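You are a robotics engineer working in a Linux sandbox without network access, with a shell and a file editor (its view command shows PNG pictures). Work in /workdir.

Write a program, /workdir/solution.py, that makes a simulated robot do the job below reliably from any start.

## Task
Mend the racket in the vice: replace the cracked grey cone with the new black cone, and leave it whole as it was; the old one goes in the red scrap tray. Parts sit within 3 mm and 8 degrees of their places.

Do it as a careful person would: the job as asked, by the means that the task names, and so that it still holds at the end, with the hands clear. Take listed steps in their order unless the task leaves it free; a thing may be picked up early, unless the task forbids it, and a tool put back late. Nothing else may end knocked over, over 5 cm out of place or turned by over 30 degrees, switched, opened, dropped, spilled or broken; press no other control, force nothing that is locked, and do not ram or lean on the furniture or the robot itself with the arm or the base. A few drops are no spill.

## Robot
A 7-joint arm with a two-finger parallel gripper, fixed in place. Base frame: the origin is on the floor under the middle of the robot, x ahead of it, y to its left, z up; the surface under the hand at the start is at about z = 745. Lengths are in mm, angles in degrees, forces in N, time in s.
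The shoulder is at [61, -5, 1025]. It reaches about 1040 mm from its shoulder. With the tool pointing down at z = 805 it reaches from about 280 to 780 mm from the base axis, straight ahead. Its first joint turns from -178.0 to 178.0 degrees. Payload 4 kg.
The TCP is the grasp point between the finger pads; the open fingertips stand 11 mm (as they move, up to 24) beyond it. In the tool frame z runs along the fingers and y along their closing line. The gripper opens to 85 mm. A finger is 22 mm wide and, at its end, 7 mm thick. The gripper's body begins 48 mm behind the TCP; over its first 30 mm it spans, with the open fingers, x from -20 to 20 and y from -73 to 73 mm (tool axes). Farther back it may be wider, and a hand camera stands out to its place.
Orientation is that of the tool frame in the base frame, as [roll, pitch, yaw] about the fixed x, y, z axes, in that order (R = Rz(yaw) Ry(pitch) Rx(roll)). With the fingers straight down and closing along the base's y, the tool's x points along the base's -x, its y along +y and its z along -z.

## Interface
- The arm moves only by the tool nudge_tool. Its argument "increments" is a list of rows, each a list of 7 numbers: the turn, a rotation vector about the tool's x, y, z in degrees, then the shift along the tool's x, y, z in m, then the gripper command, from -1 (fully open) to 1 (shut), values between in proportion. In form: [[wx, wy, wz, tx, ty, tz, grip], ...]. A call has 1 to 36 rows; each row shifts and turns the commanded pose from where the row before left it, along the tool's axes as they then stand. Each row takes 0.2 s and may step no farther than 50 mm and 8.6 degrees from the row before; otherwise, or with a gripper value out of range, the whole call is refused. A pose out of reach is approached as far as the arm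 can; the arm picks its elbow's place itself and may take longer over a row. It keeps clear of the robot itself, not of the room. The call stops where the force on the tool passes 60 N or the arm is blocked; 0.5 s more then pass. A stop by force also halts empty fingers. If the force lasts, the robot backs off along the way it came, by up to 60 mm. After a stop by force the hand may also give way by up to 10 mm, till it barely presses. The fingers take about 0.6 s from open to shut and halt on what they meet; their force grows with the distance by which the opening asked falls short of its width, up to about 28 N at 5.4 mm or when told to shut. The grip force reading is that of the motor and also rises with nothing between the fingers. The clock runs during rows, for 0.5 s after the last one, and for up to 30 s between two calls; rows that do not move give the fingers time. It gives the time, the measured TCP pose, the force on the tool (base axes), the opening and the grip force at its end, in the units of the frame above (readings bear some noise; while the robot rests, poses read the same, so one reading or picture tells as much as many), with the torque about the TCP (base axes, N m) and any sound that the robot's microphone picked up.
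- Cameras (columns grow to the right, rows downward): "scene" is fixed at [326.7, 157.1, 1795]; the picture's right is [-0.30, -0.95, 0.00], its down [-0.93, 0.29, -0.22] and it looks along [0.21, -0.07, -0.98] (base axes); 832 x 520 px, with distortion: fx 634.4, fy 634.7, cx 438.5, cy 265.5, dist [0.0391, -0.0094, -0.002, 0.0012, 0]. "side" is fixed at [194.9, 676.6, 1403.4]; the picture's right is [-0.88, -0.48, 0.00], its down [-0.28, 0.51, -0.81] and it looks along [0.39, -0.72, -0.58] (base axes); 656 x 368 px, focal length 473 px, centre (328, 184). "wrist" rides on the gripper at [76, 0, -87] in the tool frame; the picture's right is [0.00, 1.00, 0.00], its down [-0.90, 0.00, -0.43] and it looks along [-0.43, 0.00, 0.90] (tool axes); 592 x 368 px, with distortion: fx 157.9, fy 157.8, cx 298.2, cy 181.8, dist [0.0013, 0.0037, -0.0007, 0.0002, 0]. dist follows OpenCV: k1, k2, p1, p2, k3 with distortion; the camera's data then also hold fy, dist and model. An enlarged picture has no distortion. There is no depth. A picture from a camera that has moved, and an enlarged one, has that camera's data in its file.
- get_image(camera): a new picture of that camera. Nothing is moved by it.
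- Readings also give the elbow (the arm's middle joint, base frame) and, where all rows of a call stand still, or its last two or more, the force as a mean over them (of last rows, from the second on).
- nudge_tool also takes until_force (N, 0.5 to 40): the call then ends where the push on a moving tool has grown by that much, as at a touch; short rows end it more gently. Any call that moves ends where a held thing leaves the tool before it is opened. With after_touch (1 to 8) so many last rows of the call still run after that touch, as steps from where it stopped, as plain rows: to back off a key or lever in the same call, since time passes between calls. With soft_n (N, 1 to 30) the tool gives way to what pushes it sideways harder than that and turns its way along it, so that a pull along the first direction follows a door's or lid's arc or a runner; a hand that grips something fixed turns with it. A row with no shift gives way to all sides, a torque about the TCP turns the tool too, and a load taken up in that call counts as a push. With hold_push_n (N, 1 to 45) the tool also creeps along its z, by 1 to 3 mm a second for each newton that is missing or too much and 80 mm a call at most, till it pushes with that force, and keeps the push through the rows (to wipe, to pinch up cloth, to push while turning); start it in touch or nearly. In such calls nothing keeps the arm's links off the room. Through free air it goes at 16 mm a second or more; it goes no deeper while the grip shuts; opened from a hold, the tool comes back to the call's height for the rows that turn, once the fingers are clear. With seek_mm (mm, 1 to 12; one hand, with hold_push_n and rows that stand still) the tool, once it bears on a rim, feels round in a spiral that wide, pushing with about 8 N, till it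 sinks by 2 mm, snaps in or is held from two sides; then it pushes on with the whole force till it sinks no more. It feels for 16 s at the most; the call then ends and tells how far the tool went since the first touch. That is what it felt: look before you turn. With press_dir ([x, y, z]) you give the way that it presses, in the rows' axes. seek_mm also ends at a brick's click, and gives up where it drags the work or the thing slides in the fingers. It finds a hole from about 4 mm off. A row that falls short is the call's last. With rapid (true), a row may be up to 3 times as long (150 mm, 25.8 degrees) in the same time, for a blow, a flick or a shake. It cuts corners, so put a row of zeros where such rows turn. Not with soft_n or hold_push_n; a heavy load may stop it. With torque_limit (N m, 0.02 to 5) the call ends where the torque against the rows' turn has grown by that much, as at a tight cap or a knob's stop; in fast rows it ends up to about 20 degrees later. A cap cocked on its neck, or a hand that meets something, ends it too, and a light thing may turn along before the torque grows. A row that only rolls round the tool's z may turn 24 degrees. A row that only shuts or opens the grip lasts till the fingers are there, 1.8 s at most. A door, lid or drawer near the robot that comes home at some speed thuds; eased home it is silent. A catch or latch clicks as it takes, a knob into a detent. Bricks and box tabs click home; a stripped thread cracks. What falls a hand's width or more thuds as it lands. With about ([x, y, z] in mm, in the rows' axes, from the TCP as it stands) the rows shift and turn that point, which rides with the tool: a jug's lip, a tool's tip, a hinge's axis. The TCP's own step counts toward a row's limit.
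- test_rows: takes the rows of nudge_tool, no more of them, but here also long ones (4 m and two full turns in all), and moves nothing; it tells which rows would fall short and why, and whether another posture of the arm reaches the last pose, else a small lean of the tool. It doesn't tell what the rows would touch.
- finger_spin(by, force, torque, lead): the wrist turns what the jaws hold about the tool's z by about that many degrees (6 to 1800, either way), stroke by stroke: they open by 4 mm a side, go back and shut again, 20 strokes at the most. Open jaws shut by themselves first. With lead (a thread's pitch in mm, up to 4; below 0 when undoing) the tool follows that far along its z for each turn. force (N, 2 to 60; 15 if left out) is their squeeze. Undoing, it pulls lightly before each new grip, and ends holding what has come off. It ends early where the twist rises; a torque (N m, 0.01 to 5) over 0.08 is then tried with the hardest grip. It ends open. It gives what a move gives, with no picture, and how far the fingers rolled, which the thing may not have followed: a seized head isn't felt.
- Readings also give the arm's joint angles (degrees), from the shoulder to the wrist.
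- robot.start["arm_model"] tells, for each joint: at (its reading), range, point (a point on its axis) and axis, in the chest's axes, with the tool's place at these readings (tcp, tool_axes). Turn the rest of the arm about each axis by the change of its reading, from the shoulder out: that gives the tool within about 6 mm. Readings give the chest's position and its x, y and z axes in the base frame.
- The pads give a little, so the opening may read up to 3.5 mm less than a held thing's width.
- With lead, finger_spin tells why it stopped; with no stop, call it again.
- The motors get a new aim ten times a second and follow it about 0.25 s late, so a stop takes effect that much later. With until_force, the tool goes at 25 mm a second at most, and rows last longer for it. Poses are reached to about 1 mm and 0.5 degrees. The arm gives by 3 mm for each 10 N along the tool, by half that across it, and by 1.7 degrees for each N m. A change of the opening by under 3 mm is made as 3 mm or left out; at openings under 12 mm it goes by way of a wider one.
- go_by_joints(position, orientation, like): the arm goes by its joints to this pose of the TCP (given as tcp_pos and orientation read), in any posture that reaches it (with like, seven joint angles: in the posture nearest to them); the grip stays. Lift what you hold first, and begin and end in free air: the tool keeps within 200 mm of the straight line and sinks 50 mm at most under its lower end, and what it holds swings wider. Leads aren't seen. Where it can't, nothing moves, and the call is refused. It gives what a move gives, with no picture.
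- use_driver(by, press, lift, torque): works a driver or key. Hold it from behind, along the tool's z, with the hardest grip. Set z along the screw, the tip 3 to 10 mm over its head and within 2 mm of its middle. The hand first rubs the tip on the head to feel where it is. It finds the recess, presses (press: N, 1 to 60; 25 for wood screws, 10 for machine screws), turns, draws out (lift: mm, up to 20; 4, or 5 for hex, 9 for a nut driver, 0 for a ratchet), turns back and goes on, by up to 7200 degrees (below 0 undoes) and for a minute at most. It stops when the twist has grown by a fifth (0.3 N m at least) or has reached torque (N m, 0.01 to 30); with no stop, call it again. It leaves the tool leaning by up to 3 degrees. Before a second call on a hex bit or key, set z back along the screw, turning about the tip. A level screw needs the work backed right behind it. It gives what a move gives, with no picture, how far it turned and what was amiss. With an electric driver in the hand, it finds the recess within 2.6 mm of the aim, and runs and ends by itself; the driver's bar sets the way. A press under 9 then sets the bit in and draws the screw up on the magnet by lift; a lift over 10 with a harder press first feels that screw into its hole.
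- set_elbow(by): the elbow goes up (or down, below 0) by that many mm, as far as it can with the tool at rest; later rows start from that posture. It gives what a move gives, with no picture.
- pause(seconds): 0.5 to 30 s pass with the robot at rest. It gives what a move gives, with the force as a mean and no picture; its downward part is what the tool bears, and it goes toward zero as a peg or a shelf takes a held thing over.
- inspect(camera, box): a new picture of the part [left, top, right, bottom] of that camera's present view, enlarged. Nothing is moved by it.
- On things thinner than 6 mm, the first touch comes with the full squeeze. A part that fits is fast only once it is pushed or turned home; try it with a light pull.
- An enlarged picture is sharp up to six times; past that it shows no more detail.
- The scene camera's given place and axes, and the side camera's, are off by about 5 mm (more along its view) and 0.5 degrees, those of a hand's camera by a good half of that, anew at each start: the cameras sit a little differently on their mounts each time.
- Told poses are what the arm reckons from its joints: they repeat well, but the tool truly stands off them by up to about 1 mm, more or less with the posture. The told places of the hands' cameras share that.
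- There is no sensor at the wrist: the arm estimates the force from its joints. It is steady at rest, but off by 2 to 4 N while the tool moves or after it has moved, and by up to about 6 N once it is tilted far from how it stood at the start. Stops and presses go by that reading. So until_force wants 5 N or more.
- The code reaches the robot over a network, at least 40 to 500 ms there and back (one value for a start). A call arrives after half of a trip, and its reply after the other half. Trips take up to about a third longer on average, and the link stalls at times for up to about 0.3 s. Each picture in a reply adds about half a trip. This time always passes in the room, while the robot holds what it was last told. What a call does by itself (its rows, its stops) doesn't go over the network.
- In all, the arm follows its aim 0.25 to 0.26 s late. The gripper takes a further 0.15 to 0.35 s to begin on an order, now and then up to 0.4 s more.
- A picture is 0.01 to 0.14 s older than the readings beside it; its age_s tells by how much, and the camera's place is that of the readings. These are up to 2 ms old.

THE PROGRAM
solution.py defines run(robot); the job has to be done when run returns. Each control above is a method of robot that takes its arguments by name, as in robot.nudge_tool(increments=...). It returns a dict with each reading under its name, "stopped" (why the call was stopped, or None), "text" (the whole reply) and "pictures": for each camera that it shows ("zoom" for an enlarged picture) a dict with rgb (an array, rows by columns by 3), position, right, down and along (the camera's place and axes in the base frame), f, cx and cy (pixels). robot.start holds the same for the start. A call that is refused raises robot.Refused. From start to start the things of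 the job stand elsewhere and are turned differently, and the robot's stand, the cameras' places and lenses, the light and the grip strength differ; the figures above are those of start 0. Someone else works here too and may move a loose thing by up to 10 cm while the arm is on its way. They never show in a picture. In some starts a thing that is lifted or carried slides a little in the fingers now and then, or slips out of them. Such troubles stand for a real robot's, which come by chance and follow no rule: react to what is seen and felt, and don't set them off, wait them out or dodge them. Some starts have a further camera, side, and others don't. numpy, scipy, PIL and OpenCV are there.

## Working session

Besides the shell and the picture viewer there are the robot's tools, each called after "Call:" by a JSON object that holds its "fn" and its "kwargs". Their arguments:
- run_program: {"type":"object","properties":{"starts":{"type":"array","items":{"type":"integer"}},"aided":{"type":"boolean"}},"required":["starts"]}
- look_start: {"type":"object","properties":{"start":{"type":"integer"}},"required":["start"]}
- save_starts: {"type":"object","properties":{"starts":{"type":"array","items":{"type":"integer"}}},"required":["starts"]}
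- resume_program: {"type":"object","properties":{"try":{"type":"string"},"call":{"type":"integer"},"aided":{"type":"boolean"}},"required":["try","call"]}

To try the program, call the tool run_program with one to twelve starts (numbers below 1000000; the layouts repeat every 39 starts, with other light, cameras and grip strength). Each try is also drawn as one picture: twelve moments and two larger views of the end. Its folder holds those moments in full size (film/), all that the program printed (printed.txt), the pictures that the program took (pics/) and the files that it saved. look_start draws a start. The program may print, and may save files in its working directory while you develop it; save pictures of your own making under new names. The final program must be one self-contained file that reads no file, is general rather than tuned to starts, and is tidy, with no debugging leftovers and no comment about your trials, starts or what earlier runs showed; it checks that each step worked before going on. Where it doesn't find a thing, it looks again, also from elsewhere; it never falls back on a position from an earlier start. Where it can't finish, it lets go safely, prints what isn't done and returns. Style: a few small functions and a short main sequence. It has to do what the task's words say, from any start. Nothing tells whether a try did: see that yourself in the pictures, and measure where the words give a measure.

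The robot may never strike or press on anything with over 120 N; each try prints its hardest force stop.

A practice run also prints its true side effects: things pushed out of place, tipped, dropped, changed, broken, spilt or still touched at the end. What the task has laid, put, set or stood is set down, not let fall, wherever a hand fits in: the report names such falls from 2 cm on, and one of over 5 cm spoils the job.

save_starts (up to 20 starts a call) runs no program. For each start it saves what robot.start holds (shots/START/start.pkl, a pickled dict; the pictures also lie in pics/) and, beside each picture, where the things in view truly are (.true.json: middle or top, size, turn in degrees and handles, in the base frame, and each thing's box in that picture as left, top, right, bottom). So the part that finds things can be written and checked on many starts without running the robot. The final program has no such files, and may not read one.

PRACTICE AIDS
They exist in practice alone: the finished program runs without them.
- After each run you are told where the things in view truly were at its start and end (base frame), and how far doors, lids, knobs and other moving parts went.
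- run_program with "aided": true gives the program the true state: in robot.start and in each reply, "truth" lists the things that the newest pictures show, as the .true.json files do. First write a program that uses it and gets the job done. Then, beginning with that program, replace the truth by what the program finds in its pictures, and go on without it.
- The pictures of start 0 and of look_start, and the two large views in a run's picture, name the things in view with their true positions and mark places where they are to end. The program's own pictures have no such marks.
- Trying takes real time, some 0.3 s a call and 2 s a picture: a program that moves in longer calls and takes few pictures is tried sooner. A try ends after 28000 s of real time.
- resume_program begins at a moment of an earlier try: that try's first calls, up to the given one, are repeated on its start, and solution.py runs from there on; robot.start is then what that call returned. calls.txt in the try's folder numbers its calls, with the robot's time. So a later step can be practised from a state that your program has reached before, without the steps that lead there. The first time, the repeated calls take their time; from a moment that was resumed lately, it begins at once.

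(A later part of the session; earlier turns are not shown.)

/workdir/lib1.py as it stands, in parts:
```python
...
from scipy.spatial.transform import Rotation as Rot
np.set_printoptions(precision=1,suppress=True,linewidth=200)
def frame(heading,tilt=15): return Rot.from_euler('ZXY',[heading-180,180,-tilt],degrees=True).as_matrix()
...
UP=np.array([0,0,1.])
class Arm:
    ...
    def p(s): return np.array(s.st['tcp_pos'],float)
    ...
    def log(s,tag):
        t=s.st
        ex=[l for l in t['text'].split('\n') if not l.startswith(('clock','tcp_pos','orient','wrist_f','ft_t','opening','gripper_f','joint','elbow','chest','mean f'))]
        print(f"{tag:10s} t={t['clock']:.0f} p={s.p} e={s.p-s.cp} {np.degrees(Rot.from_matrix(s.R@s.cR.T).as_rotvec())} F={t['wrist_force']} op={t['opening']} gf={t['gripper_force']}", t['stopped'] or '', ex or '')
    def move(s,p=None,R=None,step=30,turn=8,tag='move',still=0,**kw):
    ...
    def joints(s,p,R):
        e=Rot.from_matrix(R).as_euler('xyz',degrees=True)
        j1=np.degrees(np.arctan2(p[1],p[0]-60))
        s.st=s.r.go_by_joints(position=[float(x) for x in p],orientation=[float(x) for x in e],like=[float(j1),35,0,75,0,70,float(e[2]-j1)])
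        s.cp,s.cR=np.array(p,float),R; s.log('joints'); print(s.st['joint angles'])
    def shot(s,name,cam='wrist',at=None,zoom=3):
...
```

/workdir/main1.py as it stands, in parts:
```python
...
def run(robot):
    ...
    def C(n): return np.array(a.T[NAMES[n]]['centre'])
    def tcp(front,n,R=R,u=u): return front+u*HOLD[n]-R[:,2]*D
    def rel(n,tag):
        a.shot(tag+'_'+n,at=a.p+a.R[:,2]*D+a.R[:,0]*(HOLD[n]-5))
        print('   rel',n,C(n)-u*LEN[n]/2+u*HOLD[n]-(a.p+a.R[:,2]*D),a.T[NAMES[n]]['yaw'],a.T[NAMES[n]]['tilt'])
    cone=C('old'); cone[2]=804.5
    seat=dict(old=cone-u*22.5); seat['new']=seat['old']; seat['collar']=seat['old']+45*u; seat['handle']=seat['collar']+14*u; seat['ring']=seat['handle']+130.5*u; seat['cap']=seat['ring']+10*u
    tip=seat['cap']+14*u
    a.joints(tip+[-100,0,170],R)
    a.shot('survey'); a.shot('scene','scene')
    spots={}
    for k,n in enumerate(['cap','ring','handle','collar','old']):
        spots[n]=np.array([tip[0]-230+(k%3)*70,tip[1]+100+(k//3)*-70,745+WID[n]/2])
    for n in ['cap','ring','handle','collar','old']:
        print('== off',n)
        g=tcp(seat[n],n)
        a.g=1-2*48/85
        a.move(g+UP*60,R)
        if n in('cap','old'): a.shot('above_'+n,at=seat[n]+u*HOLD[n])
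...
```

Call:
{"fn": "run_program", "kwargs": {"starts": [2,7,12,16,22,28], "aided": true}}

```text
start 2: the program ran to its end; ended at 226 s after 146 calls; force stops 0; side effects: none; picture: runs/007_start2/film.png
truly, at the start (base frame, mm): new black cone middle [529.0, 15.0, 758.0], turned 100.0 degrees; blue collar middle [646.0, 162.0, 804.0], turned -90.0 degrees; orange racket handle middle [646.0, 235.0, 804.0], turned 90.0 degrees; balance ring middle [646.0, 305.0, 804.0], turned -90.0 degrees; white butt cap middle [646.0, 321.0, 805.0], turned -90.0 degrees; cracked grey cone middle [646.0, 133.0, 804.0], turned -90.0 degrees; red scrap tray top [518.0, 142.0, 749.0], turned 153.0 degrees; red scrap tray middle [518.0, 142.0, 759.0], turned 153.0 degrees; handle leaflet middle [847.0, 112.0, 878.0], turned -91.0 degrees
truly, at the end (base frame, mm): new black cone middle [646.0, 133.0, 804.0], turned 180.0 degrees; blue collar middle [646.0, 162.0, 804.0], turned 0.0 degrees; orange racket handle middle [646.0, 234.0, 804.0], turned 0.0 degrees; balance ring middle [646.0, 305.0, 804.0], turned -180.0 degrees; white butt cap middle [646.0, 321.0, 805.0], turned -173.0 degrees; cracked grey cone middle [486.0, 377.0, 758.0], turned 90.0 degrees; red scrap tray top [518.0, 142.0, 749.0], turned 153.0 degrees; red scrap tray middle [518.0, 142.0, 759.0], turned 153.0 degrees; handle leaflet middle [847.0, 112.0, 878.0], turned -91.0 degrees
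0.2] F=[0.6, -0.3, -3.7] op=23.8 gf=40.1  
seat       t=199 p=[646.2 311.  817.4] e=[ 0.2  8.9 -1.6] [-0.1 -0.1  0.1] F=[2.3, 2.5, -4.3] op=23.8 gf=39.9 stopped in row 7: the force on the tool changed by as much as was asked; the commanded pose now lies on the row's line, as far along as the tool got ["stopped in row 7: the force on the tool changed by as much as was asked; the commanded pose now lies on the row's line, as far along as the tool got"]
grip48     t=201 p=[646.1 311.1 818.5] e=[-0.1  0.1  1.1] [0. 0. 0.] F=[3.2, -0.4, -0.7] op=47.5 gf=0.0  
move       t=202 p=[646.5 310.6 878.1] e=[ 0.3 -0.4  0.7] [-0.1 -0.  -0. ] F=[0.8, -0.2, -1.1] op=47.5 gf=0.0  
== on cap
move       t=204 p=[415.9 433.7 879.6] e=[-0.1 -0.4  2. ] [-0.2 -0.2  0.1] F=[2.0, -1.5, -0.5] op=47.5 gf=0.0  
move       t=206 p=[415.7 434.3 843.9] e=[-0.3  0.2 -0.6] [0.1 0.2 0.1] F=[3.5, 1.1, -0.6] op=47.5 gf=0.0  
   at [0. 0. 0.]
move       t=208 p=[415.3 434.7 774.2] e=[-0.7  0.6 -0.3] [0.1 0.1 0. ] F=[1.1, 1.2, -0.9] op=47.5 gf=0.0  
grip0      t=210 p=[415.4 435.  774.2] e=[-0.4  0.7 -0.2] [0.  0.1 0. ] F=[1.1, 0.8, -0.8] op=30.0 gf=40.4  
move       t=211 p=[416.2 433.8 854.6] e=[ 0.4 -0.5  0.2] [-0.1 -0.  -0. ] F=[1.7, -0.1, -0.3] op=30.0 gf=39.4  
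move       t=213 p=[645.9 357.6 853.1] e=[-0.1 -0.5 -1.4] [ 0.3  0.2 -0.1] F=[2.3, 0.4, -1.2] op=30.0 gf=39.8  
move       t=214 p=[645.6 358.  818. ] e=[-0.4 -0.1 -1. ] [ 0.2  0.  -0.1] F=[0.0, 0.8, -1.7] op=30.0 gf=40.3  
move       t=216 p=[645.4 343.4 819.4] e=[-0.6  0.3  0.4] [ 0.   0.  -0.1] F=[1.6, 1.4, -1.8] op=30.0 gf=39.4  
   rel cap [ 0.6 -1.3  0.1] 111.0 90
enter      t=218 p=[645.4 325.1 819.5] e=[-0.6 -0.   0.5] [ 0.1  0.  -0.1] F=[1.9, 0.0, -1.1] op=30.0 gf=39.8  
slide      t=219 p=[645.4 325.2 819.3] e=[-0.6  0.1  0.3] [ 0.1  0.  -0. ] F=[1.9, 0.1, -1.3] op=30.0 gf=39.7  
seat       t=223 p=[645.9 320.  819. ] e=[-0.1 25.9  0. ] [ 0.6 -0.2  0.2] F=[4.1, 2.5, -1.1] op=30.0 gf=40.3 stopped in row 15: the force on the tool changed by as much as was asked; the commanded pose now lies on the row's line, as far along as the tool got ['heard: snap', "stopped in row 15: the force on the tool changed by as much as was asked; the commanded pose now lies on the row's line, as far along as the tool got"]
grip48     t=224 p=[645.8 318.9 819. ] e=[-0.1 -1.1  0. ] [-0.5 -0.   0. ] F=[2.8, -0.5, -0.8] op=47.9 gf=0.1  
move       t=225 p=[645.7 319.9 878.6] e=[-0.2 -0.1 -0.4] [-0.6  0.1 -0.1] F=[1.0, -0.4, -1.8] op=47.9 gf=0.1

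start 7: the program ran to its end; ended at 215 s after 146 calls; force stops 0; side effects: none; picture: runs/007_start7/film.png
truly, at the start (base frame, mm): new black cone middle [553.0, 25.0, 758.0], turned 65.0 degrees; blue collar middle [646.0, 162.0, 804.0], turned -90.0 degrees; orange racket handle middle [646.0, 235.0, 804.0], turned 90.0 degrees; balance ring middle [646.0, 305.0, 804.0], turned -90.0 degrees; white butt cap middle [646.0, 321.0, 805.0], turned -90.0 degrees; cracked grey cone middle [646.0, 133.0, 804.0], turned -90.0 degrees; red scrap tray top [549.0, 151.0, 749.0], turned 68.0 degrees; red scrap tray middle [549.0, 151.0, 759.0], turned 68.0 degrees
truly, at the end (base frame, mm): new black cone middle [646.0, 133.0, 804.0], turned 0.0 degrees; blue collar middle [646.0, 162.0, 805.0], turned -179.0 degrees; orange racket handle middle [646.0, 234.0, 804.0], turned 0.0 degrees; balance ring middle [646.0, 304.0, 804.0], turned -180.0 degrees; white butt cap middle [646.0, 321.0, 805.0], turned -180.0 degrees; cracked grey cone middle [486.0, 377.0, 758.0], turned 90.0 degrees; red scrap tray top [549.0, 151.0, 749.0], turned 68.0 degrees; red scrap tray middle [549.0, 151.0, 759.0], turned 68.0 degrees; handle leaflet middle [892.0, 175.0, 878.0], turned -100.0 degrees
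F=[-0.2, 1.0, 0.6] op=23.9 gf=37.4  
seat       t=190 p=[646.1 308.9 819.6] e=[0.1 6.8 0.6] [ 0.3 -0.2  0.3] F=[0.8, 2.4, -0.9] op=23.9 gf=36.8 stopped in row 7: the force on the tool changed by as much as was asked; the commanded pose now lies on the row's line, as far along as the tool got ["stopped in row 7: the force on the tool changed by as much as was asked; the commanded pose now lies on the row's line, as far along as the tool got"]
grip48     t=191 p=[646.  308.5 819.6] e=[-0.1 -0.4  0. ] [-0.5  0.1  0. ] F=[1.4, 0.0, 0.0] op=48.1 gf=0.0  
move       t=192 p=[645.8 308.7 879.1] e=[-0.3 -0.2 -0.5] [-0.6  0.1  0. ] F=[0.4, -0.2, 0.0] op=48.1 gf=0.0  
== on cap
move       t=195 p=[416.2 433.7 878.6] e=[ 0.2  0.6 -0.9] [-0.5 -0.2 -0.4] F=[-0.9, 1.2, 1.8] op=48.1 gf=0.1  
move       t=196 p=[417.  433.4 844.4] e=[ 1.   0.3 -0.1] [-0.2 -0.  -0.2] F=[0.7, 1.8, -0.5] op=48.1 gf=0.1  
   at [0. 0. 0.]
move       t=197 p=[415.9 432.6 774.2] e=[-0.1 -0.5 -0.3] [-0.2 -0.  -0.1] F=[-0.1, -0.2, 1.4] op=48.1 gf=0.2  
grip0      t=199 p=[416.1 432.7 774.6] e=[ 0.1 -0.3  0.2] [-0.1 -0.  -0. ] F=[0.2, -0.4, 1.3] op=30.0 gf=37.1  
move       t=201 p=[415.7 432.8 854.9] e=[-0.3 -0.2  0.5] [-0.1 -0.  -0. ] F=[0.1, -0.1, 0.1] op=30.0 gf=37.2  
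move       t=203 p=[647.1 358.5 854. ] e=[ 1.1  0.4 -0.6] [ 0.1  0.1 -0.2] F=[-2.0, -0.5, -0.1] op=30.0 gf=36.9  
move       t=204 p=[646.4 359.1 818. ] e=[ 0.4  1.  -1. ] [ 0.1  0.2 -0.1] F=[0.0, 0.1, -0.4] op=30.0 gf=37.0  
move       t=205 p=[646.1 344.1 819.2] e=[0.1 1.  0.2] [ 0.1  0.1 -0.1] F=[-0.1, 1.3, 0.0] op=30.0 gf=36.4  
   rel cap [-0.1 -0.   0.3] 163.0 90
enter      t=207 p=[646.3 325.3 818.8] e=[ 0.3  0.2 -0.2] [ 0.   0.1 -0.1] F=[-0.8, 0.1, 0.5] op=30.0 gf=37.0  
slide      t=208 p=[646.3 325.2 818.8] e=[ 0.3  0.1 -0.2] [ 0.   0.1 -0. ] F=[-0.4, -0.3, -0.1] op=30.0 gf=37.2  
seat       t=212 p=[645.5 318.3 819.2] e=[-0.5 24.2  0.2] [ 0.6 -0.4  0.5] F=[3.4, 2.8, 0.5] op=30.0 gf=36.3 stopped in row 16: the force on the tool changed by as much as was asked; the commanded pose now lies on the row's line, as far along as the tool got ['heard: snap', "stopped in row 16: the force on the tool changed by as much as was asked; the commanded pose now lies on the row's line, as far along as the tool got"]
grip48     t=214 p=[646.1 317.3 818.8] e=[ 0.6 -1.  -0.4] [-0.4  0.6 -0. ] F=[1.3, 2.2, 1.0] op=48.5 gf=0.0  
move       t=215 p=[646.6 318.  879.1] e=[ 1.1 -0.3 -0.1] [-0.9  0.5 -0.1] F=[-1.1, -1.4, 0.6] op=48.5 gf=0.1

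start 12: the program ran to its end; ended at 250 s after 146 calls; force stops 0; side effects: none; picture: runs/007_start12/film.png
truly, at the start (base frame, mm): new black cone middle [391.0, -107.0, 758.0], turned 95.0 degrees; blue collar middle [596.0, 62.0, 804.0], turned -90.0 degrees; orange racket handle middle [596.0, 134.0, 804.0], turned 90.0 degrees; balance ring middle [596.0, 204.0, 804.0], turned -90.0 degrees; white butt cap middle [596.0, 221.0, 805.0], turned -90.0 degrees; cracked grey cone middle [596.0, 33.0, 804.0], turned -90.0 degrees; red scrap tray top [412.0, 31.0, 749.0], turned -3.0 degrees; red scrap tray middle [412.0, 31.0, 759.0], turned -3.0 degrees
truly, at the end (base frame, mm): new black cone middle [596.0, 32.0, 805.0], turned -179.0 degrees; blue collar middle [596.0, 62.0, 804.0], turned 0.0 degrees; orange racket handle middle [596.0, 134.0, 804.0], turned 0.0 degrees; balance ring middle [596.0, 204.0, 804.0], turned -180.0 degrees; white butt cap middle [596.0, 221.0, 805.0], turned 0.0 degrees; cracked grey cone middle [437.0, 275.0, 758.0], turned 90.0 degrees; red scrap tray top [412.0, 31.0, 749.0], turned -3.0 degrees; handle leaflet middle [860.0, 234.0, 878.0], turned -86.0 degrees; red scrap tray middle [412.0, 31.0, 759.0], turned -3.0 degrees
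F=[-1.2, 0.2, -0.4] op=23.9 gf=33.4  
seat       t=221 p=[596.1 208.6 819.3] e=[0.1 6.5 0.3] [ 0.5 -0.1  0.2] F=[-0.4, 1.8, 0.6] op=23.9 gf=33.8 stopped in row 8: the force on the tool changed by as much as was asked; the commanded pose now lies on the row's line, as far along as the tool got ["stopped in row 8: the force on the tool changed by as much as was asked; the commanded pose now lies on the row's line, as far along as the tool got"]
grip48     t=223 p=[596.1 208.6 819.3] e=[0. 0. 0.] [-0.3  0.4  0. ] F=[-0.6, 0.7, 0.7] op=48.0 gf=0.1  
move       t=224 p=[596.4 208.4 878.7] e=[ 0.3 -0.2 -0.6] [-0.4  0.2 -0.4] F=[-0.4, -0.5, 0.6] op=48.0 gf=0.1  
== on cap
move       t=227 p=[366.4 331.8 879.3] e=[0.4 0.7 0.2] [-0.4  0.  -0.3] F=[0.3, 0.8, 0.0] op=48.0 gf=0.0  
move       t=228 p=[366.4 331.4 843.8] e=[ 0.4  0.3 -0.7] [-0.3  0.3 -0. ] F=[-0.5, 0.5, 1.3] op=48.0 gf=0.1  
   at [0. 0. 0.]
move       t=230 p=[365.7 331.2 774.4] e=[-0.3  0.1 -0.1] [-0.2  0.2 -0. ] F=[-0.6, -0.1, -0.3] op=48.0 gf=0.0  
grip0      t=232 p=[366.2 331.6 774.5] e=[0.3 0.5 0. ] [-0.1  0.  -0. ] F=[-1.0, -0.6, -1.0] op=30.0 gf=33.7  
move       t=234 p=[365.8 331.6 854.5] e=[-0.1  0.5  0. ] [-0.1  0.  -0. ] F=[-0.6, -1.0, -1.3] op=30.0 gf=34.1  
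move       t=236 p=[596.3 258.2 854.4] e=[ 0.3  0.1 -0.1] [ 0.  -0.  -0.1] F=[-0.2, 0.8, -0.5] op=30.0 gf=34.2  
move       t=238 p=[595.9 257.9 818.7] e=[-0.1 -0.2 -0.3] [-0.  -0.1 -0.2] F=[-0.9, 0.5, -0.7] op=30.0 gf=33.5  
move       t=239 p=[595.6 243.6 818.9] e=[-0.4  0.5 -0.1] [-0.  -0.1 -0. ] F=[-0.8, -0.2, 0.5] op=30.0 gf=33.6  
   rel cap [ 0.4 -1.5  1.6] -78.0 93
enter      t=242 p=[596.1 224.8 818.2] e=[ 0.1 -0.3 -0.8] [ 0.   0.  -0.1] F=[-0.6, 1.2, -1.5] op=30.0 gf=34.0  
slide      t=243 p=[596.  225.3 818.3] e=[ 0.   0.2 -0.7] [-0.1  0.   0. ] F=[-1.6, 0.3, -2.7] op=30.0 gf=33.8  
seat       t=247 p=[595.5 218.8 817.9] e=[-0.5 24.7 -1.1] [ 1.8 -0.3  0.5] F=[-0.6, 2.3, -1.5] op=30.0 gf=33.8 stopped in row 16: the force on the tool changed by as much as was asked; the commanded pose now lies on the row's line, as far along as the tool got ['heard: snap', "stopped in row 16: the force on the tool changed by as much as was asked; the commanded pose now lies on the row's line, as far along as the tool got"]
grip48     t=249 p=[595.4 218.3 818. ] e=[-0.1 -0.5  0.1] [0.1 0.  0.1] F=[-0.1, 0.9, 0.1] op=48.0 gf=0.0  
move       t=250 p=[595.  218.5 878.1] e=[-0.5 -0.3  0.2] [ 0.  -0.1  0.1] F=[-0.6, -0.8, -1.0] op=48.0 gf=0.1

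start 16: the program ran to its end; ended at 228 s after 146 calls; force stops 0; side effects: none; picture: runs/007_start16/film.png
truly, at the start (base frame, mm): new black cone middle [460.0, -85.0, 758.0], turned 58.0 degrees; blue collar middle [646.0, 62.0, 804.0], turned -90.0 degrees; orange racket handle middle [646.0, 135.0, 804.0], turned 90.0 degrees; balance ring middle [646.0, 205.0, 804.0], turned -90.0 degrees; white butt cap middle [646.0, 221.0, 805.0], turned -90.0 degrees; cracked grey cone middle [646.0, 33.0, 804.0], turned -90.0 degrees; red scrap tray top [523.0, 161.0, 749.0], turned -76.0 degrees; red scrap tray middle [523.0, 161.0, 759.0], turned -76.0 degrees; handle leaflet middle [805.0, 149.0, 878.0], turned -86.0 degrees
truly, at the end (base frame, mm): new black cone middle [646.0, 33.0, 805.0], turned -180.0 degrees; blue collar middle [646.0, 62.0, 804.0], turned 0.0 degrees; orange racket handle middle [646.0, 134.0, 804.0], turned -180.0 degrees; balance ring middle [646.0, 204.0, 804.0], turned 0.0 degrees; white butt cap middle [646.0, 221.0, 805.0], turned -180.0 degrees; cracked grey cone middle [487.0, 276.0, 758.0], turned 90.0 degrees; red scrap tray top [523.0, 161.0, 749.0], turned -76.0 degrees; handle leaflet middle [805.0, 149.0, 878.0], turned -86.0 degrees; red scrap tray middle [523.0, 161.0, 759.0], turned -76.0 degrees
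1.2] op=24.0 gf=42.1  
seat       t=201 p=[645.6 209.7 819.4] e=[-0.4  7.6  0.4] [ 0.1 -0.   0. ] F=[-1.3, -0.2, 0.1] op=24.0 gf=41.3 stopped in row 7: the force on the tool changed by as much as was asked; the commanded pose now lies on the row's line, as far along as the tool got ["stopped in row 7: the force on the tool changed by as much as was asked; the commanded pose now lies on the row's line, as far along as the tool got"]
grip48     t=202 p=[645.6 209.2 819.2] e=[ 0.  -0.5 -0.2] [-0.1  0.  -0. ] F=[-1.9, -1.3, 0.0] op=47.6 gf=0.1  
move       t=204 p=[645.5 209.6 879.4] e=[-0.1 -0.1  0. ] [-0.1  0.  -0.1] F=[-1.4, -0.9, -0.5] op=47.6 gf=0.2  
== on cap
move       t=206 p=[417.4 333.1 879.7] e=[ 0.4 -1.   0.3] [-0.1 -0.1 -0.2] F=[-3.0, -1.9, 0.8] op=47.6 gf=0.0  
move       t=207 p=[418.  333.9 844.2] e=[ 1.  -0.2 -0.3] [ 0.   0.1 -0.1] F=[-2.3, 2.1, -0.2] op=47.6 gf=0.0  
   at [0. 0. 0.]
move       t=209 p=[416.9 333.7 774.7] e=[-0.1 -0.4  0.2] [-0.1  0.1 -0.1] F=[-2.7, -0.4, -0.7] op=47.6 gf=0.1  
grip0      t=211 p=[416.6 333.6 774.1] e=[-0.4 -0.4 -0.5] [ 0.  -0.  -0.1] F=[-2.7, -0.4, -1.1] op=30.0 gf=41.7  
move       t=212 p=[416.9 334.3 855.7] e=[-0.1  0.3  1.1] [-0.1 -0.   0. ] F=[-2.0, 0.3, 0.3] op=30.0 gf=41.6  
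move       t=214 p=[647.5 258.9 854.4] e=[ 1.5  0.8 -0.5] [ 0.   0.1 -0.2] F=[-1.7, 1.1, 1.8] op=30.0 gf=41.8  
move       t=216 p=[645.6 258.1 819.2] e=[-0.4 -0.   0.2] [-0.  -0.  -0.1] F=[-3.0, 0.8, 1.0] op=30.0 gf=41.7  
move       t=217 p=[646.2 243.  817.4] e=[ 0.2 -0.1 -1.6] [-0.  -0.  -0.1] F=[-2.3, 0.7, 1.2] op=30.0 gf=41.3  
   rel cap [-0.2  0.1  0.1] 179.0 90
enter      t=220 p=[645.9 224.9 819.4] e=[-0.1 -0.2  0.4] [-0.1 -0.  -0.1] F=[-4.7, 1.7, -0.6] op=30.0 gf=41.2  
slide      t=221 p=[646.  224.9 819.4] e=[ 0.  -0.2  0.4] [-0.  -0.  -0.1] F=[-4.7, 1.8, -0.2] op=30.0 gf=41.4  
seat       t=225 p=[645.9 218.8 818.5] e=[-0.1 24.7 -0.5] [ 0.7 -0.2  0.4] F=[-4.8, 1.8, -0.2] op=30.0 gf=41.0 stopped in row 16: the force on the tool changed by as much as was asked; the commanded pose now lies on the row's line, as far along as the tool got ['heard: snap', "stopped in row 16: the force on the tool changed by as much as was asked; the commanded pose now lies on the row's line, as far along as the tool got"]
grip48     t=227 p=[646.2 217.9 819.3] e=[ 0.3 -0.9  0.8] [-0.7  0.3 -0.1] F=[-3.9, 0.1, -0.5] op=48.0 gf=0.0  
move       t=228 p=[646.2 219.4 879.5] e=[0.3 0.6 1. ] [-0.7  0.3 -0.2] F=[-1.4, 0.4, 1.0] op=48.0 gf=0.1

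start 22: the program ran to its end; ended at 224 s after 146 calls; force stops 0; side effects: none; picture: runs/007_start22/film.png
truly, at the start (base frame, mm): new black cone middle [452.0, -51.0, 758.0], turned 79.0 degrees; blue collar middle [596.0, 112.0, 804.0], turned -90.0 degrees; orange racket handle middle [596.0, 185.0, 804.0], turned 90.0 degrees; balance ring middle [596.0, 255.0, 804.0], turned -90.0 degrees; white butt cap middle [596.0, 271.0, 805.0], turned -90.0 degrees; cracked grey cone middle [596.0, 83.0, 804.0], turned -90.0 degrees; red scrap tray top [472.0, 91.0, 749.0], turned -151.0 degrees; red scrap tray middle [472.0, 91.0, 759.0], turned -151.0 degrees
truly, at the end (base frame, mm): new black cone middle [596.0, 83.0, 804.0], turned -1.0 degrees; blue collar middle [596.0, 112.0, 804.0], turned 0.0 degrees; orange racket handle middle [596.0, 184.0, 804.0], turned 0.0 degrees; balance ring middle [596.0, 254.0, 804.0], turned 0.0 degrees; white butt cap middle [596.0, 271.0, 805.0], turned -180.0 degrees; cracked grey cone middle [436.0, 327.0, 758.0], turned 90.0 degrees; red scrap tray top [472.0, 91.0, 749.0], turned -151.0 degrees; handle leaflet middle [801.0, 267.0, 878.0], turned -95.0 degrees; red scrap tray middle [472.0, 91.0, 759.0], turned -151.0 degrees
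[0. 0. 0.] F=[2.0, 1.1, -2.0] op=23.7 gf=40.7  
seat       t=198 p=[595.9 260.  818.1] e=[-0.1  7.9 -0.9] [0.2 0.  0.1] F=[0.9, 1.5, -0.1] op=23.7 gf=40.8 stopped in row 7: the force on the tool changed by as much as was asked; the commanded pose now lies on the row's line, as far along as the tool got ["stopped in row 7: the force on the tool changed by as much as was asked; the commanded pose now lies on the row's line, as far along as the tool got"]
grip48     t=200 p=[595.9 260.1 819.3] e=[0.  0.1 1.2] [-0.  -0.   0.1] F=[0.4, 0.5, 0.6] op=47.6 gf=0.0  
move       t=201 p=[596.1 260.3 878.7] e=[0.2 0.3 0.6] [-0.1  0.   0.1] F=[-0.9, 0.2, -0.8] op=47.6 gf=0.1  
== on cap
move       t=204 p=[365.8 382.9 878.8] e=[-0.2  0.8  0.5] [-0.2 -0.2 -0.2] F=[0.5, 0.2, -0.2] op=47.6 gf=0.1  
move       t=205 p=[366.4 383.  845.2] e=[0.4 0.9 0.7] [-0.   0.1 -0.2] F=[0.7, -0.8, 0.6] op=47.6 gf=0.1  
   at [0. 0. 0.]
move       t=207 p=[365.5 382.2 774. ] e=[-0.5  0.1 -0.5] [-0.1  0.1 -0.1] F=[0.2, 0.2, -0.9] op=47.6 gf=0.0  
grip0      t=208 p=[365.5 382.3 774.3] e=[-0.4  0.2 -0. ] [-0.1 -0.  -0.1] F=[0.3, 0.3, -0.8] op=29.9 gf=40.6  
move       t=210 p=[365.7 382.2 855.5] e=[-0.2  0.1  1.2] [-0.1 -0.   0. ] F=[0.5, -0.4, 0.1] op=29.9 gf=40.6  
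move       t=212 p=[596.8 307.6 854.4] e=[ 0.8 -0.5 -0.3] [-0.2  0.  -0.2] F=[0.7, -0.2, 0.7] op=29.9 gf=40.3  
move       t=213 p=[596.3 308.5 818.6] e=[ 0.3  0.4 -0.4] [-0.1  0.  -0. ] F=[0.5, -0.4, 0.4] op=29.9 gf=41.0  
move       t=214 p=[595.8 294.3 818.8] e=[-0.2  1.2 -0.2] [ 0. -0. -0.] F=[-0.3, 0.4, -1.2] op=29.9 gf=40.9  
   rel cap [ 0.2 -0.2  0.7] -176.0 90
enter      t=216 p=[596.  274.9 818.5] e=[ 0.  -0.2 -0.5] [-0.1  0.  -0.1] F=[0.5, 0.5, -0.3] op=29.9 gf=40.7  
slide      t=218 p=[596.  275.2 818.8] e=[ 0.   0.1 -0.2] [-0.1  0.   0. ] F=[0.6, 0.6, -0.2] op=29.9 gf=40.8  
seat       t=222 p=[596.  268.9 819.1] e=[ 0.  24.8  0.1] [ 0.7 -0.2  0.6] F=[0.9, 1.8, 0.2] op=29.9 gf=40.3 stopped in row 16: the force on the tool changed by as much as was asked; the commanded pose now lies on the row's line, as far along as the tool got ['heard: snap', "stopped in row 16: the force on the tool changed by as much as was asked; the commanded pose now lies on the row's line, as far along as the tool got"]
grip48     t=223 p=[596.3 267.8 819. ] e=[ 0.3 -1.1 -0.1] [-0.5 -0.  -0.5] F=[0.8, 0.5, 0.3] op=48.1 gf=0.1  
move       t=224 p=[596.1 267.8 879.6] e=[ 0.1 -1.1  0.5] [-0.6  0.1 -0.6] F=[-0.4, 0.4, -0.1] op=48.1 gf=0.0

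start 28: the program ran to its end; ended at 246 s after 146 calls; force stops 0; side effects: none; picture: runs/007_start28/film.png
truly, at the start (base frame, mm): new black cone middle [398.0, -100.0, 758.0], turned 78.0 degrees; blue collar middle [596.0, 12.0, 804.0], turned -90.0 degrees; orange racket handle middle [596.0, 85.0, 804.0], turned 90.0 degrees; balance ring middle [596.0, 155.0, 804.0], turned -90.0 degrees; white butt cap middle [596.0, 171.0, 805.0], turned -90.0 degrees; cracked grey cone middle [596.0, -17.0, 804.0], turned -90.0 degrees; red scrap tray top [487.0, 44.0, 749.0], turned -162.0 degrees; red scrap tray middle [487.0, 44.0, 759.0], turned -162.0 degrees; handle leaflet middle [794.0, -41.0, 878.0], turned -94.0 degrees
truly, at the end (base frame, mm): new black cone middle [596.0, -17.0, 804.0], turned -180.0 degrees; blue collar middle [596.0, 12.0, 804.0], turned -180.0 degrees; orange racket handle middle [596.0, 84.0, 805.0], turned -180.0 degrees; balance ring middle [596.0, 154.0, 804.0], turned 0.0 degrees; white butt cap middle [596.0, 171.0, 805.0], turned -179.0 degrees; cracked grey cone middle [436.0, 225.0, 758.0], turned 90.0 degrees; red scrap tray top [487.0, 44.0, 749.0], turned -162.0 degrees; red scrap tray middle [487.0, 44.0, 759.0], turned -162.0 degrees; handle leaflet middle [794.0, -41.0, 878.0], turned -94.0 degrees
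p=[596.4 194.9 819.1] e=[0.4 0.8 0.1] [ 0.   0.1 -0.1] F=[-1.8, 2.3, 1.2] op=24.2 gf=39.4  
   rel ring [0.6 0.2 0.4] 2.0 90
enter      t=214 p=[596.5 175.6 819.7] e=[ 0.5 -0.5  0.7] [-0.1  0.1 -0.2] F=[-2.4, 3.4, 0.2] op=24.2 gf=39.8  
slide      t=216 p=[596.1 166.4 819.3] e=[0.1 0.3 0.3] [-0.1  0.1 -0.1] F=[-0.8, 3.2, -0.3] op=24.2 gf=39.6  
seat       t=218 p=[595.6 158.4 819.7] e=[-0.4  6.3  0.7] [ 0.3 -0.1  0.1] F=[0.2, 9.4, 1.2] op=24.2 gf=39.9  
grip48     t=220 p=[595.7 158.1 819.6] e=[-0.3  6.   0.6] [0.3 0.  0.2] F=[-0.1, 2.0, 1.1] op=47.6 gf=0.0  
move       t=221 p=[595.5 152.8 879.5] e=[-0.5  0.7  0.5] [-0.2 -0.3  0.2] F=[-0.1, 1.6, 1.2] op=47.6 gf=0.2  
== on cap
move       t=224 p=[365.9 282.7 879.1] e=[-0.1 -0.4 -0. ] [-0.3 -0.1 -0.1] F=[0.6, 1.5, 2.0] op=47.6 gf=0.0  
move       t=225 p=[365.3 282.7 843.4] e=[-0.7 -0.4 -1.1] [-0.1  0.1 -0. ] F=[-1.2, 1.9, 1.6] op=47.6 gf=0.0  
   at [0. 0. 0.]
move       t=227 p=[366.1 282.5 774.1] e=[ 0.1 -0.6 -0.4] [-0.1  0.1 -0. ] F=[-1.3, 2.1, 2.1] op=47.6 gf=0.0  
grip0      t=229 p=[365.7 283.  774.1] e=[-0.3  0.1 -0.3] [-0.1 -0.  -0. ] F=[-1.1, 1.4, 1.5] op=30.0 gf=39.8  
move       t=230 p=[365.4 282.2 854.9] e=[-0.6 -0.7  0.5] [-0.1 -0.  -0. ] F=[-1.9, 0.9, 0.0] op=30.0 gf=39.4  
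move       t=233 p=[597.  208.6 853.2] e=[ 1.   0.5 -1.3] [0.4 0.  0.1] F=[-1.0, 1.5, 1.7] op=30.0 gf=39.4  
move       t=234 p=[596.1 208.5 818.3] e=[ 0.1  0.4 -0.7] [ 0.3 -0.1 -0.1] F=[0.1, 1.6, 1.5] op=30.0 gf=39.5  
move       t=235 p=[595.9 193.3 819.3] e=[-0.1  0.2  0.3] [ 0.2 -0.2  0. ] F=[0.0, 2.5, 1.7] op=30.0 gf=39.8  
   rel cap [ 0.1 -0.3  0.2] 84.0 89
enter      t=238 p=[595.9 175.5 819.4] e=[-0.1  0.4  0.4] [ 0.1 -0.   0.1] F=[-0.5, 2.2, 0.3] op=30.0 gf=39.7  
slide      t=239 p=[595.9 175.6 819.4] e=[-0.1  0.5  0.4] [ 0.1 -0.   0. ] F=[-0.7, 2.2, 0.7] op=30.0 gf=39.2  
seat       t=243 p=[596.  168.8 818.8] e=[ 0.  24.7 -0.2] [ 0.6 -0.   0. ] F=[-0.6, 4.7, 1.1] op=30.0 gf=39.5 stopped in row 16: the force on the tool changed by as much as was asked; the commanded pose now lies on the row's line, as far along as the tool got ['heard: snap', "stopped in row 16: the force on the tool changed by as much as was asked; the commanded pose now lies on the row's line, as far along as the tool got"]
grip48     t=244 p=[596.1 167.7 818.8] e=[ 0.1 -1.1  0. ] [-0.7 -0.1  0.1] F=[0.7, 3.4, 1.5] op=48.0 gf=0.0  
move       t=246 p=[596.1 168.5 879.2] e=[ 0.1 -0.3  0.4] [-0.7 -0.2 -0.1] F=[1.6, 2.4, 1.8] op=48.0 gf=0.1
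```

```bash
cd /workdir/runs; for d in 007*; do echo $d; grep -E "^   (rel|laid|at)" $d/printed.txt | awk '{$1=$1};1' | sed -E 's/\] -?[0-9.]+ ([0-9]+)$/] \1/' | tr '\n' ';' | sed 's/rel //g; s/  */ /g'; echo; grep -E "enter.*stopped|left|slip|thud" $d/printed.txt | cut -c1-200; done; grep -h -o "stopped in row [0-9]*: [^\"\[]*" 007*/printed.txt | sed 's/row [0-9]*//' | sort | uniq -c
```

```text
007_start12
cap [-0.1 -0.7 -0.1] 90;cap [ 0.1 -1. -0.6] 90;laid [-0. -2. 0.] 90;ring [ 0.8 -0.6 0.7] 90;ring [ 0.6 -0.6 0.6] 90;laid [1. 0. 0.] 90;handle [0.7 0. 0.7] 90;handle [-0.2 -0.7 -0.3] 90;laid [-0. 0. -0.5] 90;collar [ 0.5 -0.8 0.7] 90;collar [ 1. -0.2 -0.4] 90;laid [ 1. 0. -0.5] 90;old [ 0.2 -1.8 1.4] 90;old [-0.5 -1.4 0.3] 90;laid [ 1. -1.5 0.5] 90;at [0. 0. 0.5];new [-0.1 0.1 0.4] 90;at [ 0. 0. -0.5];collar [ 0.7 -1.1 0.4] 90;at [ 0. 0. -0.5];handle [0.7 0.1 0.5] 90;at [0. 0. 0.];ring [0.2 0.5 0.7] 91;at [0. 0. 0.];cap [ 0.4 -1.5 1.6] 93;
007_start16
cap [-0.2 -0. 0.6] 90;cap [-0.3 0.6 -0.1] 90;laid [1. 1. 0.] 90;ring [-0.4 0. 0.8] 90;ring [-0.6 -0.4 1.4] 90;laid [-0. 0. 0.] 90;handle [-0.2 -0.3 0.4] 90;handle [-0.3 -0.4 0. ] 90;laid [-0. 0. -0.5] 90;collar [-0.2 -0.6 -0. ] 90;collar [-0.1 -0.3 -0.3] 90;laid [ 1. 0. -0.5] 90;old [ 0.5 -0.5 0.1] 90;old [ 0.3 -0.5 -0.1] 90;laid [ 1. -0.5 0.5] 90;at [0. 0. 0.5];new [-0.1 -0.2 0.1] 90;at [ 0. 0. -0.5];collar [-0.6 0.2 0.1] 90;at [ 0. 0. -0.5];handle [ 0.2 -1.1 -0.9] 90;at [0. 0. 0.];ring [-0.1 -0.3 0.6] 90;at [0. 0. 0.];cap [-0.2 0.1 0.1] 90;
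007_start2
cap [0. 0.1 0.8] 90;cap [-0.4 -0.3 -0. ] 90;laid [-0. 1. 0.] 90;ring [ 0.4 -0.7 0.9] 90;ring [-0.2 -0.4 0.5] 90;laid [1. 1. 0.] 90;handle [0.4 0.4 0.7] 90;handle [0.2 0.4 1.8] 90;laid [-0. 0. -0.5] 90;collar [-0.3 -0.8 1. ] 90;collar [-0.2 -0.9 -0. ] 90;laid [-0. 1. -0.5] 90;old [ 0.1 -0.4 0.9] 90;old [-0.1 0.3 0.9] 90;laid [-0. 0.5 0.5] 90;at [0. 0. 0.5];new [0.3 0.3 0.6] 90;at [ 0. 0. -0.5];collar [ 0.2 -0.1 0.7] 90;at [ 0. 0. -0.5];handle [ 0.5 -0.2 1.3] 90;at [0. 0. 0.];ring [-0.1 -1.2 1.8] 88;at [0. 0. 0.];cap [ 0.6 -1.3 0.1] 90;
007_start22
cap [-0.5 -0.5 0.4] 90;cap [-0.5 -1.2 0.8] 90;laid [-0. -1. 0.] 90;ring [-0.2 -0.7 0.4] 90;ring [-1. -1.1 0.8] 90;laid [-0. -1. 0.] 90;handle [-0.1 -0.6 0.3] 90;handle [-0.9 -0.6 0.1] 90;laid [-1. 0. -0.5] 90;collar [-0.2 0.1 0.4] 90;collar [-0.5 -1.1 2.6] 89;laid [-0. 0. -0.5] 90;old [ 0.1 0. -0.3] 90;old [-0.3 -0.3 -0.9] 90;laid [-0. 0.5 0.5] 90;at [0. 0. 0.5];new [-1.2 -1.8 1. ] 87;at [ 0. 0. -0.5];collar [-0. 0.1 0.8] 89;at [ 0. 0. -0.5];handle [-0.5 -0.1 -0. ] 90;at [0. 0. 0.];ring [-0.1 -1.9 0.9] 88;at [0. 0. 0.];cap [ 0.2 -0.2 0.7] 90;
007_start28
cap [ 0.1 -0.2 0.3] 90;cap [-0.3 -0.5 0.6] 90;laid [-0. 0. 0.] 90;ring [-0.1 -0.8 0.5] 90;ring [-0.4 -1.2 0.3] 90;laid [-0. -1. 0.] 90;handle [-0. -0.4 0.3] 90;handle [-0.7 -0.1 -0.7] 90;laid [-0. 0. -0.5] 90;collar [-0.2 0.5 -0.1] 90;collar [ 0.2 -0. 0.8] 90;laid [-0. 0. -0.5] 90;old [-0.4 -1.4 1. ] 90;old [-0.3 -1.6 0.6] 90;laid [-0. -1.5 0.5] 90;at [0. 0. 0.5];new [ 0.6 -1. -0. ] 90;at [ 0. 0. -0.5];collar [-0.2 -1.3 3.5] 89;at [ 0. 0. -0.5];handle [-0.1 -1.2 0.5] 90;at [0. 0. 0.];ring [0.6 0.2 0.4] 90;at [0. 0. 0.];cap [ 0.1 -0.3 0.2] 89;
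enter      t=163 p=[595.4 181.5 818.1] e=[-0.6  5.4 -0.9] [ 0.3 -0.   0.1] F=[0.6, 3.5, 0.5] op=26.9 gf=38.9 stopped in row 7: the force on the tool changed by as much as was asked; the commanded pose
007_start7
cap [-0.1 -0.2 0.3] 90;cap [-0.1 -0.2 0.9] 90;laid [-0. 0. 0.] 90;ring [0.2 0.2 0.9] 90;ring [-0.3 -0.5 -0.7] 90;laid [-0. 0. 0.] 90;handle [-0.4 0.1 0.7] 90;handle [-0.9 0.1 0.6] 90;laid [-0. 0. -0.5] 90;collar [ 0.4 0.7 -0.1] 90;collar [ 0.2 1. -0.4] 90;laid [-0. 1. -0.5] 90;old [ 0.1 -0.4 0.5] 90;old [-0.4 -0.1 0.4] 90;laid [-0. 0.5 0.5] 90;at [0. 0. 0.5];new [ 0.7 -0.9 1. ] 90;at [ 0. 0. -0.5];collar [0.1 0.3 1.7] 90;at [ 0. 0. -0.5];handle [ 0.2 -0.5 -0. ] 90;at [0. 0. 0.];ring [ 0.2 -0.3 0.3] 90;at [0. 0. 0.];cap [-0.1 -0. 0.3] 90;
     30 stopped in : the force on the tool changed by as much as was asked; the commanded pose now lies on the row's line, as far along as the tool got
     30 stopped in : the force on the tool changed by as much as was asked; the commanded pose now lies on the row's line, as far along as the tool got 
```

```bash
cd /workdir; python3 - <<'E'
s=open('lib1.py').read()
s=s.replace("np.set_printoptions","_LOG=open('log.txt','w')\ndef print(*a):\n    _LOG.write(' '.join(str(x) for x in a)+'\\n'); _LOG.flush()\nnp.set_printoptions")
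s=s.replace("t['stopped'] or '', ex or ''","(t['stopped'] or '')[:70], [e for e in ex if e!=t['stopped']] or ''")
open('lib1.py','w').write(s)
s=open('main1.py').read()
s=s.replace("    a.joints(tip+[-100,0,170],R)\n    a.shot('survey'); a.shot('scene','scene')\n","""    a.joints(np.array([480,80,1060.]),frame(180,0)); a.shot('surveyA'); a.shot('sceneA','scene')
    a.move(np.array([480,250,960.]),frame(90,0)); a.shot('surveyB'); a.shot('fingers',at=a.p,zoom=2.5)
    if 'side' in robot.start['pictures']:
        for k,cam in enumerate(['side','scene']):
            P=robot.start['pictures'][cam]; c=a.p+UP*70-P['position']; uu=P['cx']+P['f']*(c@P['right'])/(c@P['along']); vv=P['cy']+P['f']*(c@P['down'])/(c@P['along'])
            h=P['f']*130/(c@P['along'])
            try:
                r=robot.inspect(camera=cam,box=[int(max(0,uu-h*1.6)),int(max(0,vv-h)),int(uu+h*1.6),int(vv+h)]); p=r['pictures']['zoom']
                cv2.imwrite('hand_%s.png'%cam,p['rgb'][...,::-1]); pickle.dump(dict(pic={k:v for k,v in p.items() if k!='rgb'},p=a.p,R=a.R),open('hand_%s.pkl'%cam,'wb'))
            except Exception as e: print(e)
    a.move(tip+[0,20,130],R); a.shot('racket',at=seat['handle']+u*70,zoom=1.6)
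""")
open('main1.py','w').write(s)
E
cat lib1.py main1.py > solution.py; python3 -c "print([39*(k+3)+l for k,l in enumerate([1,3,4,10,14,17,19,21,24,27,30,31])])"
```

```text
[118, 159, 199, 244, 287, 329, 370, 411, 453, 495, 537, 577]
```

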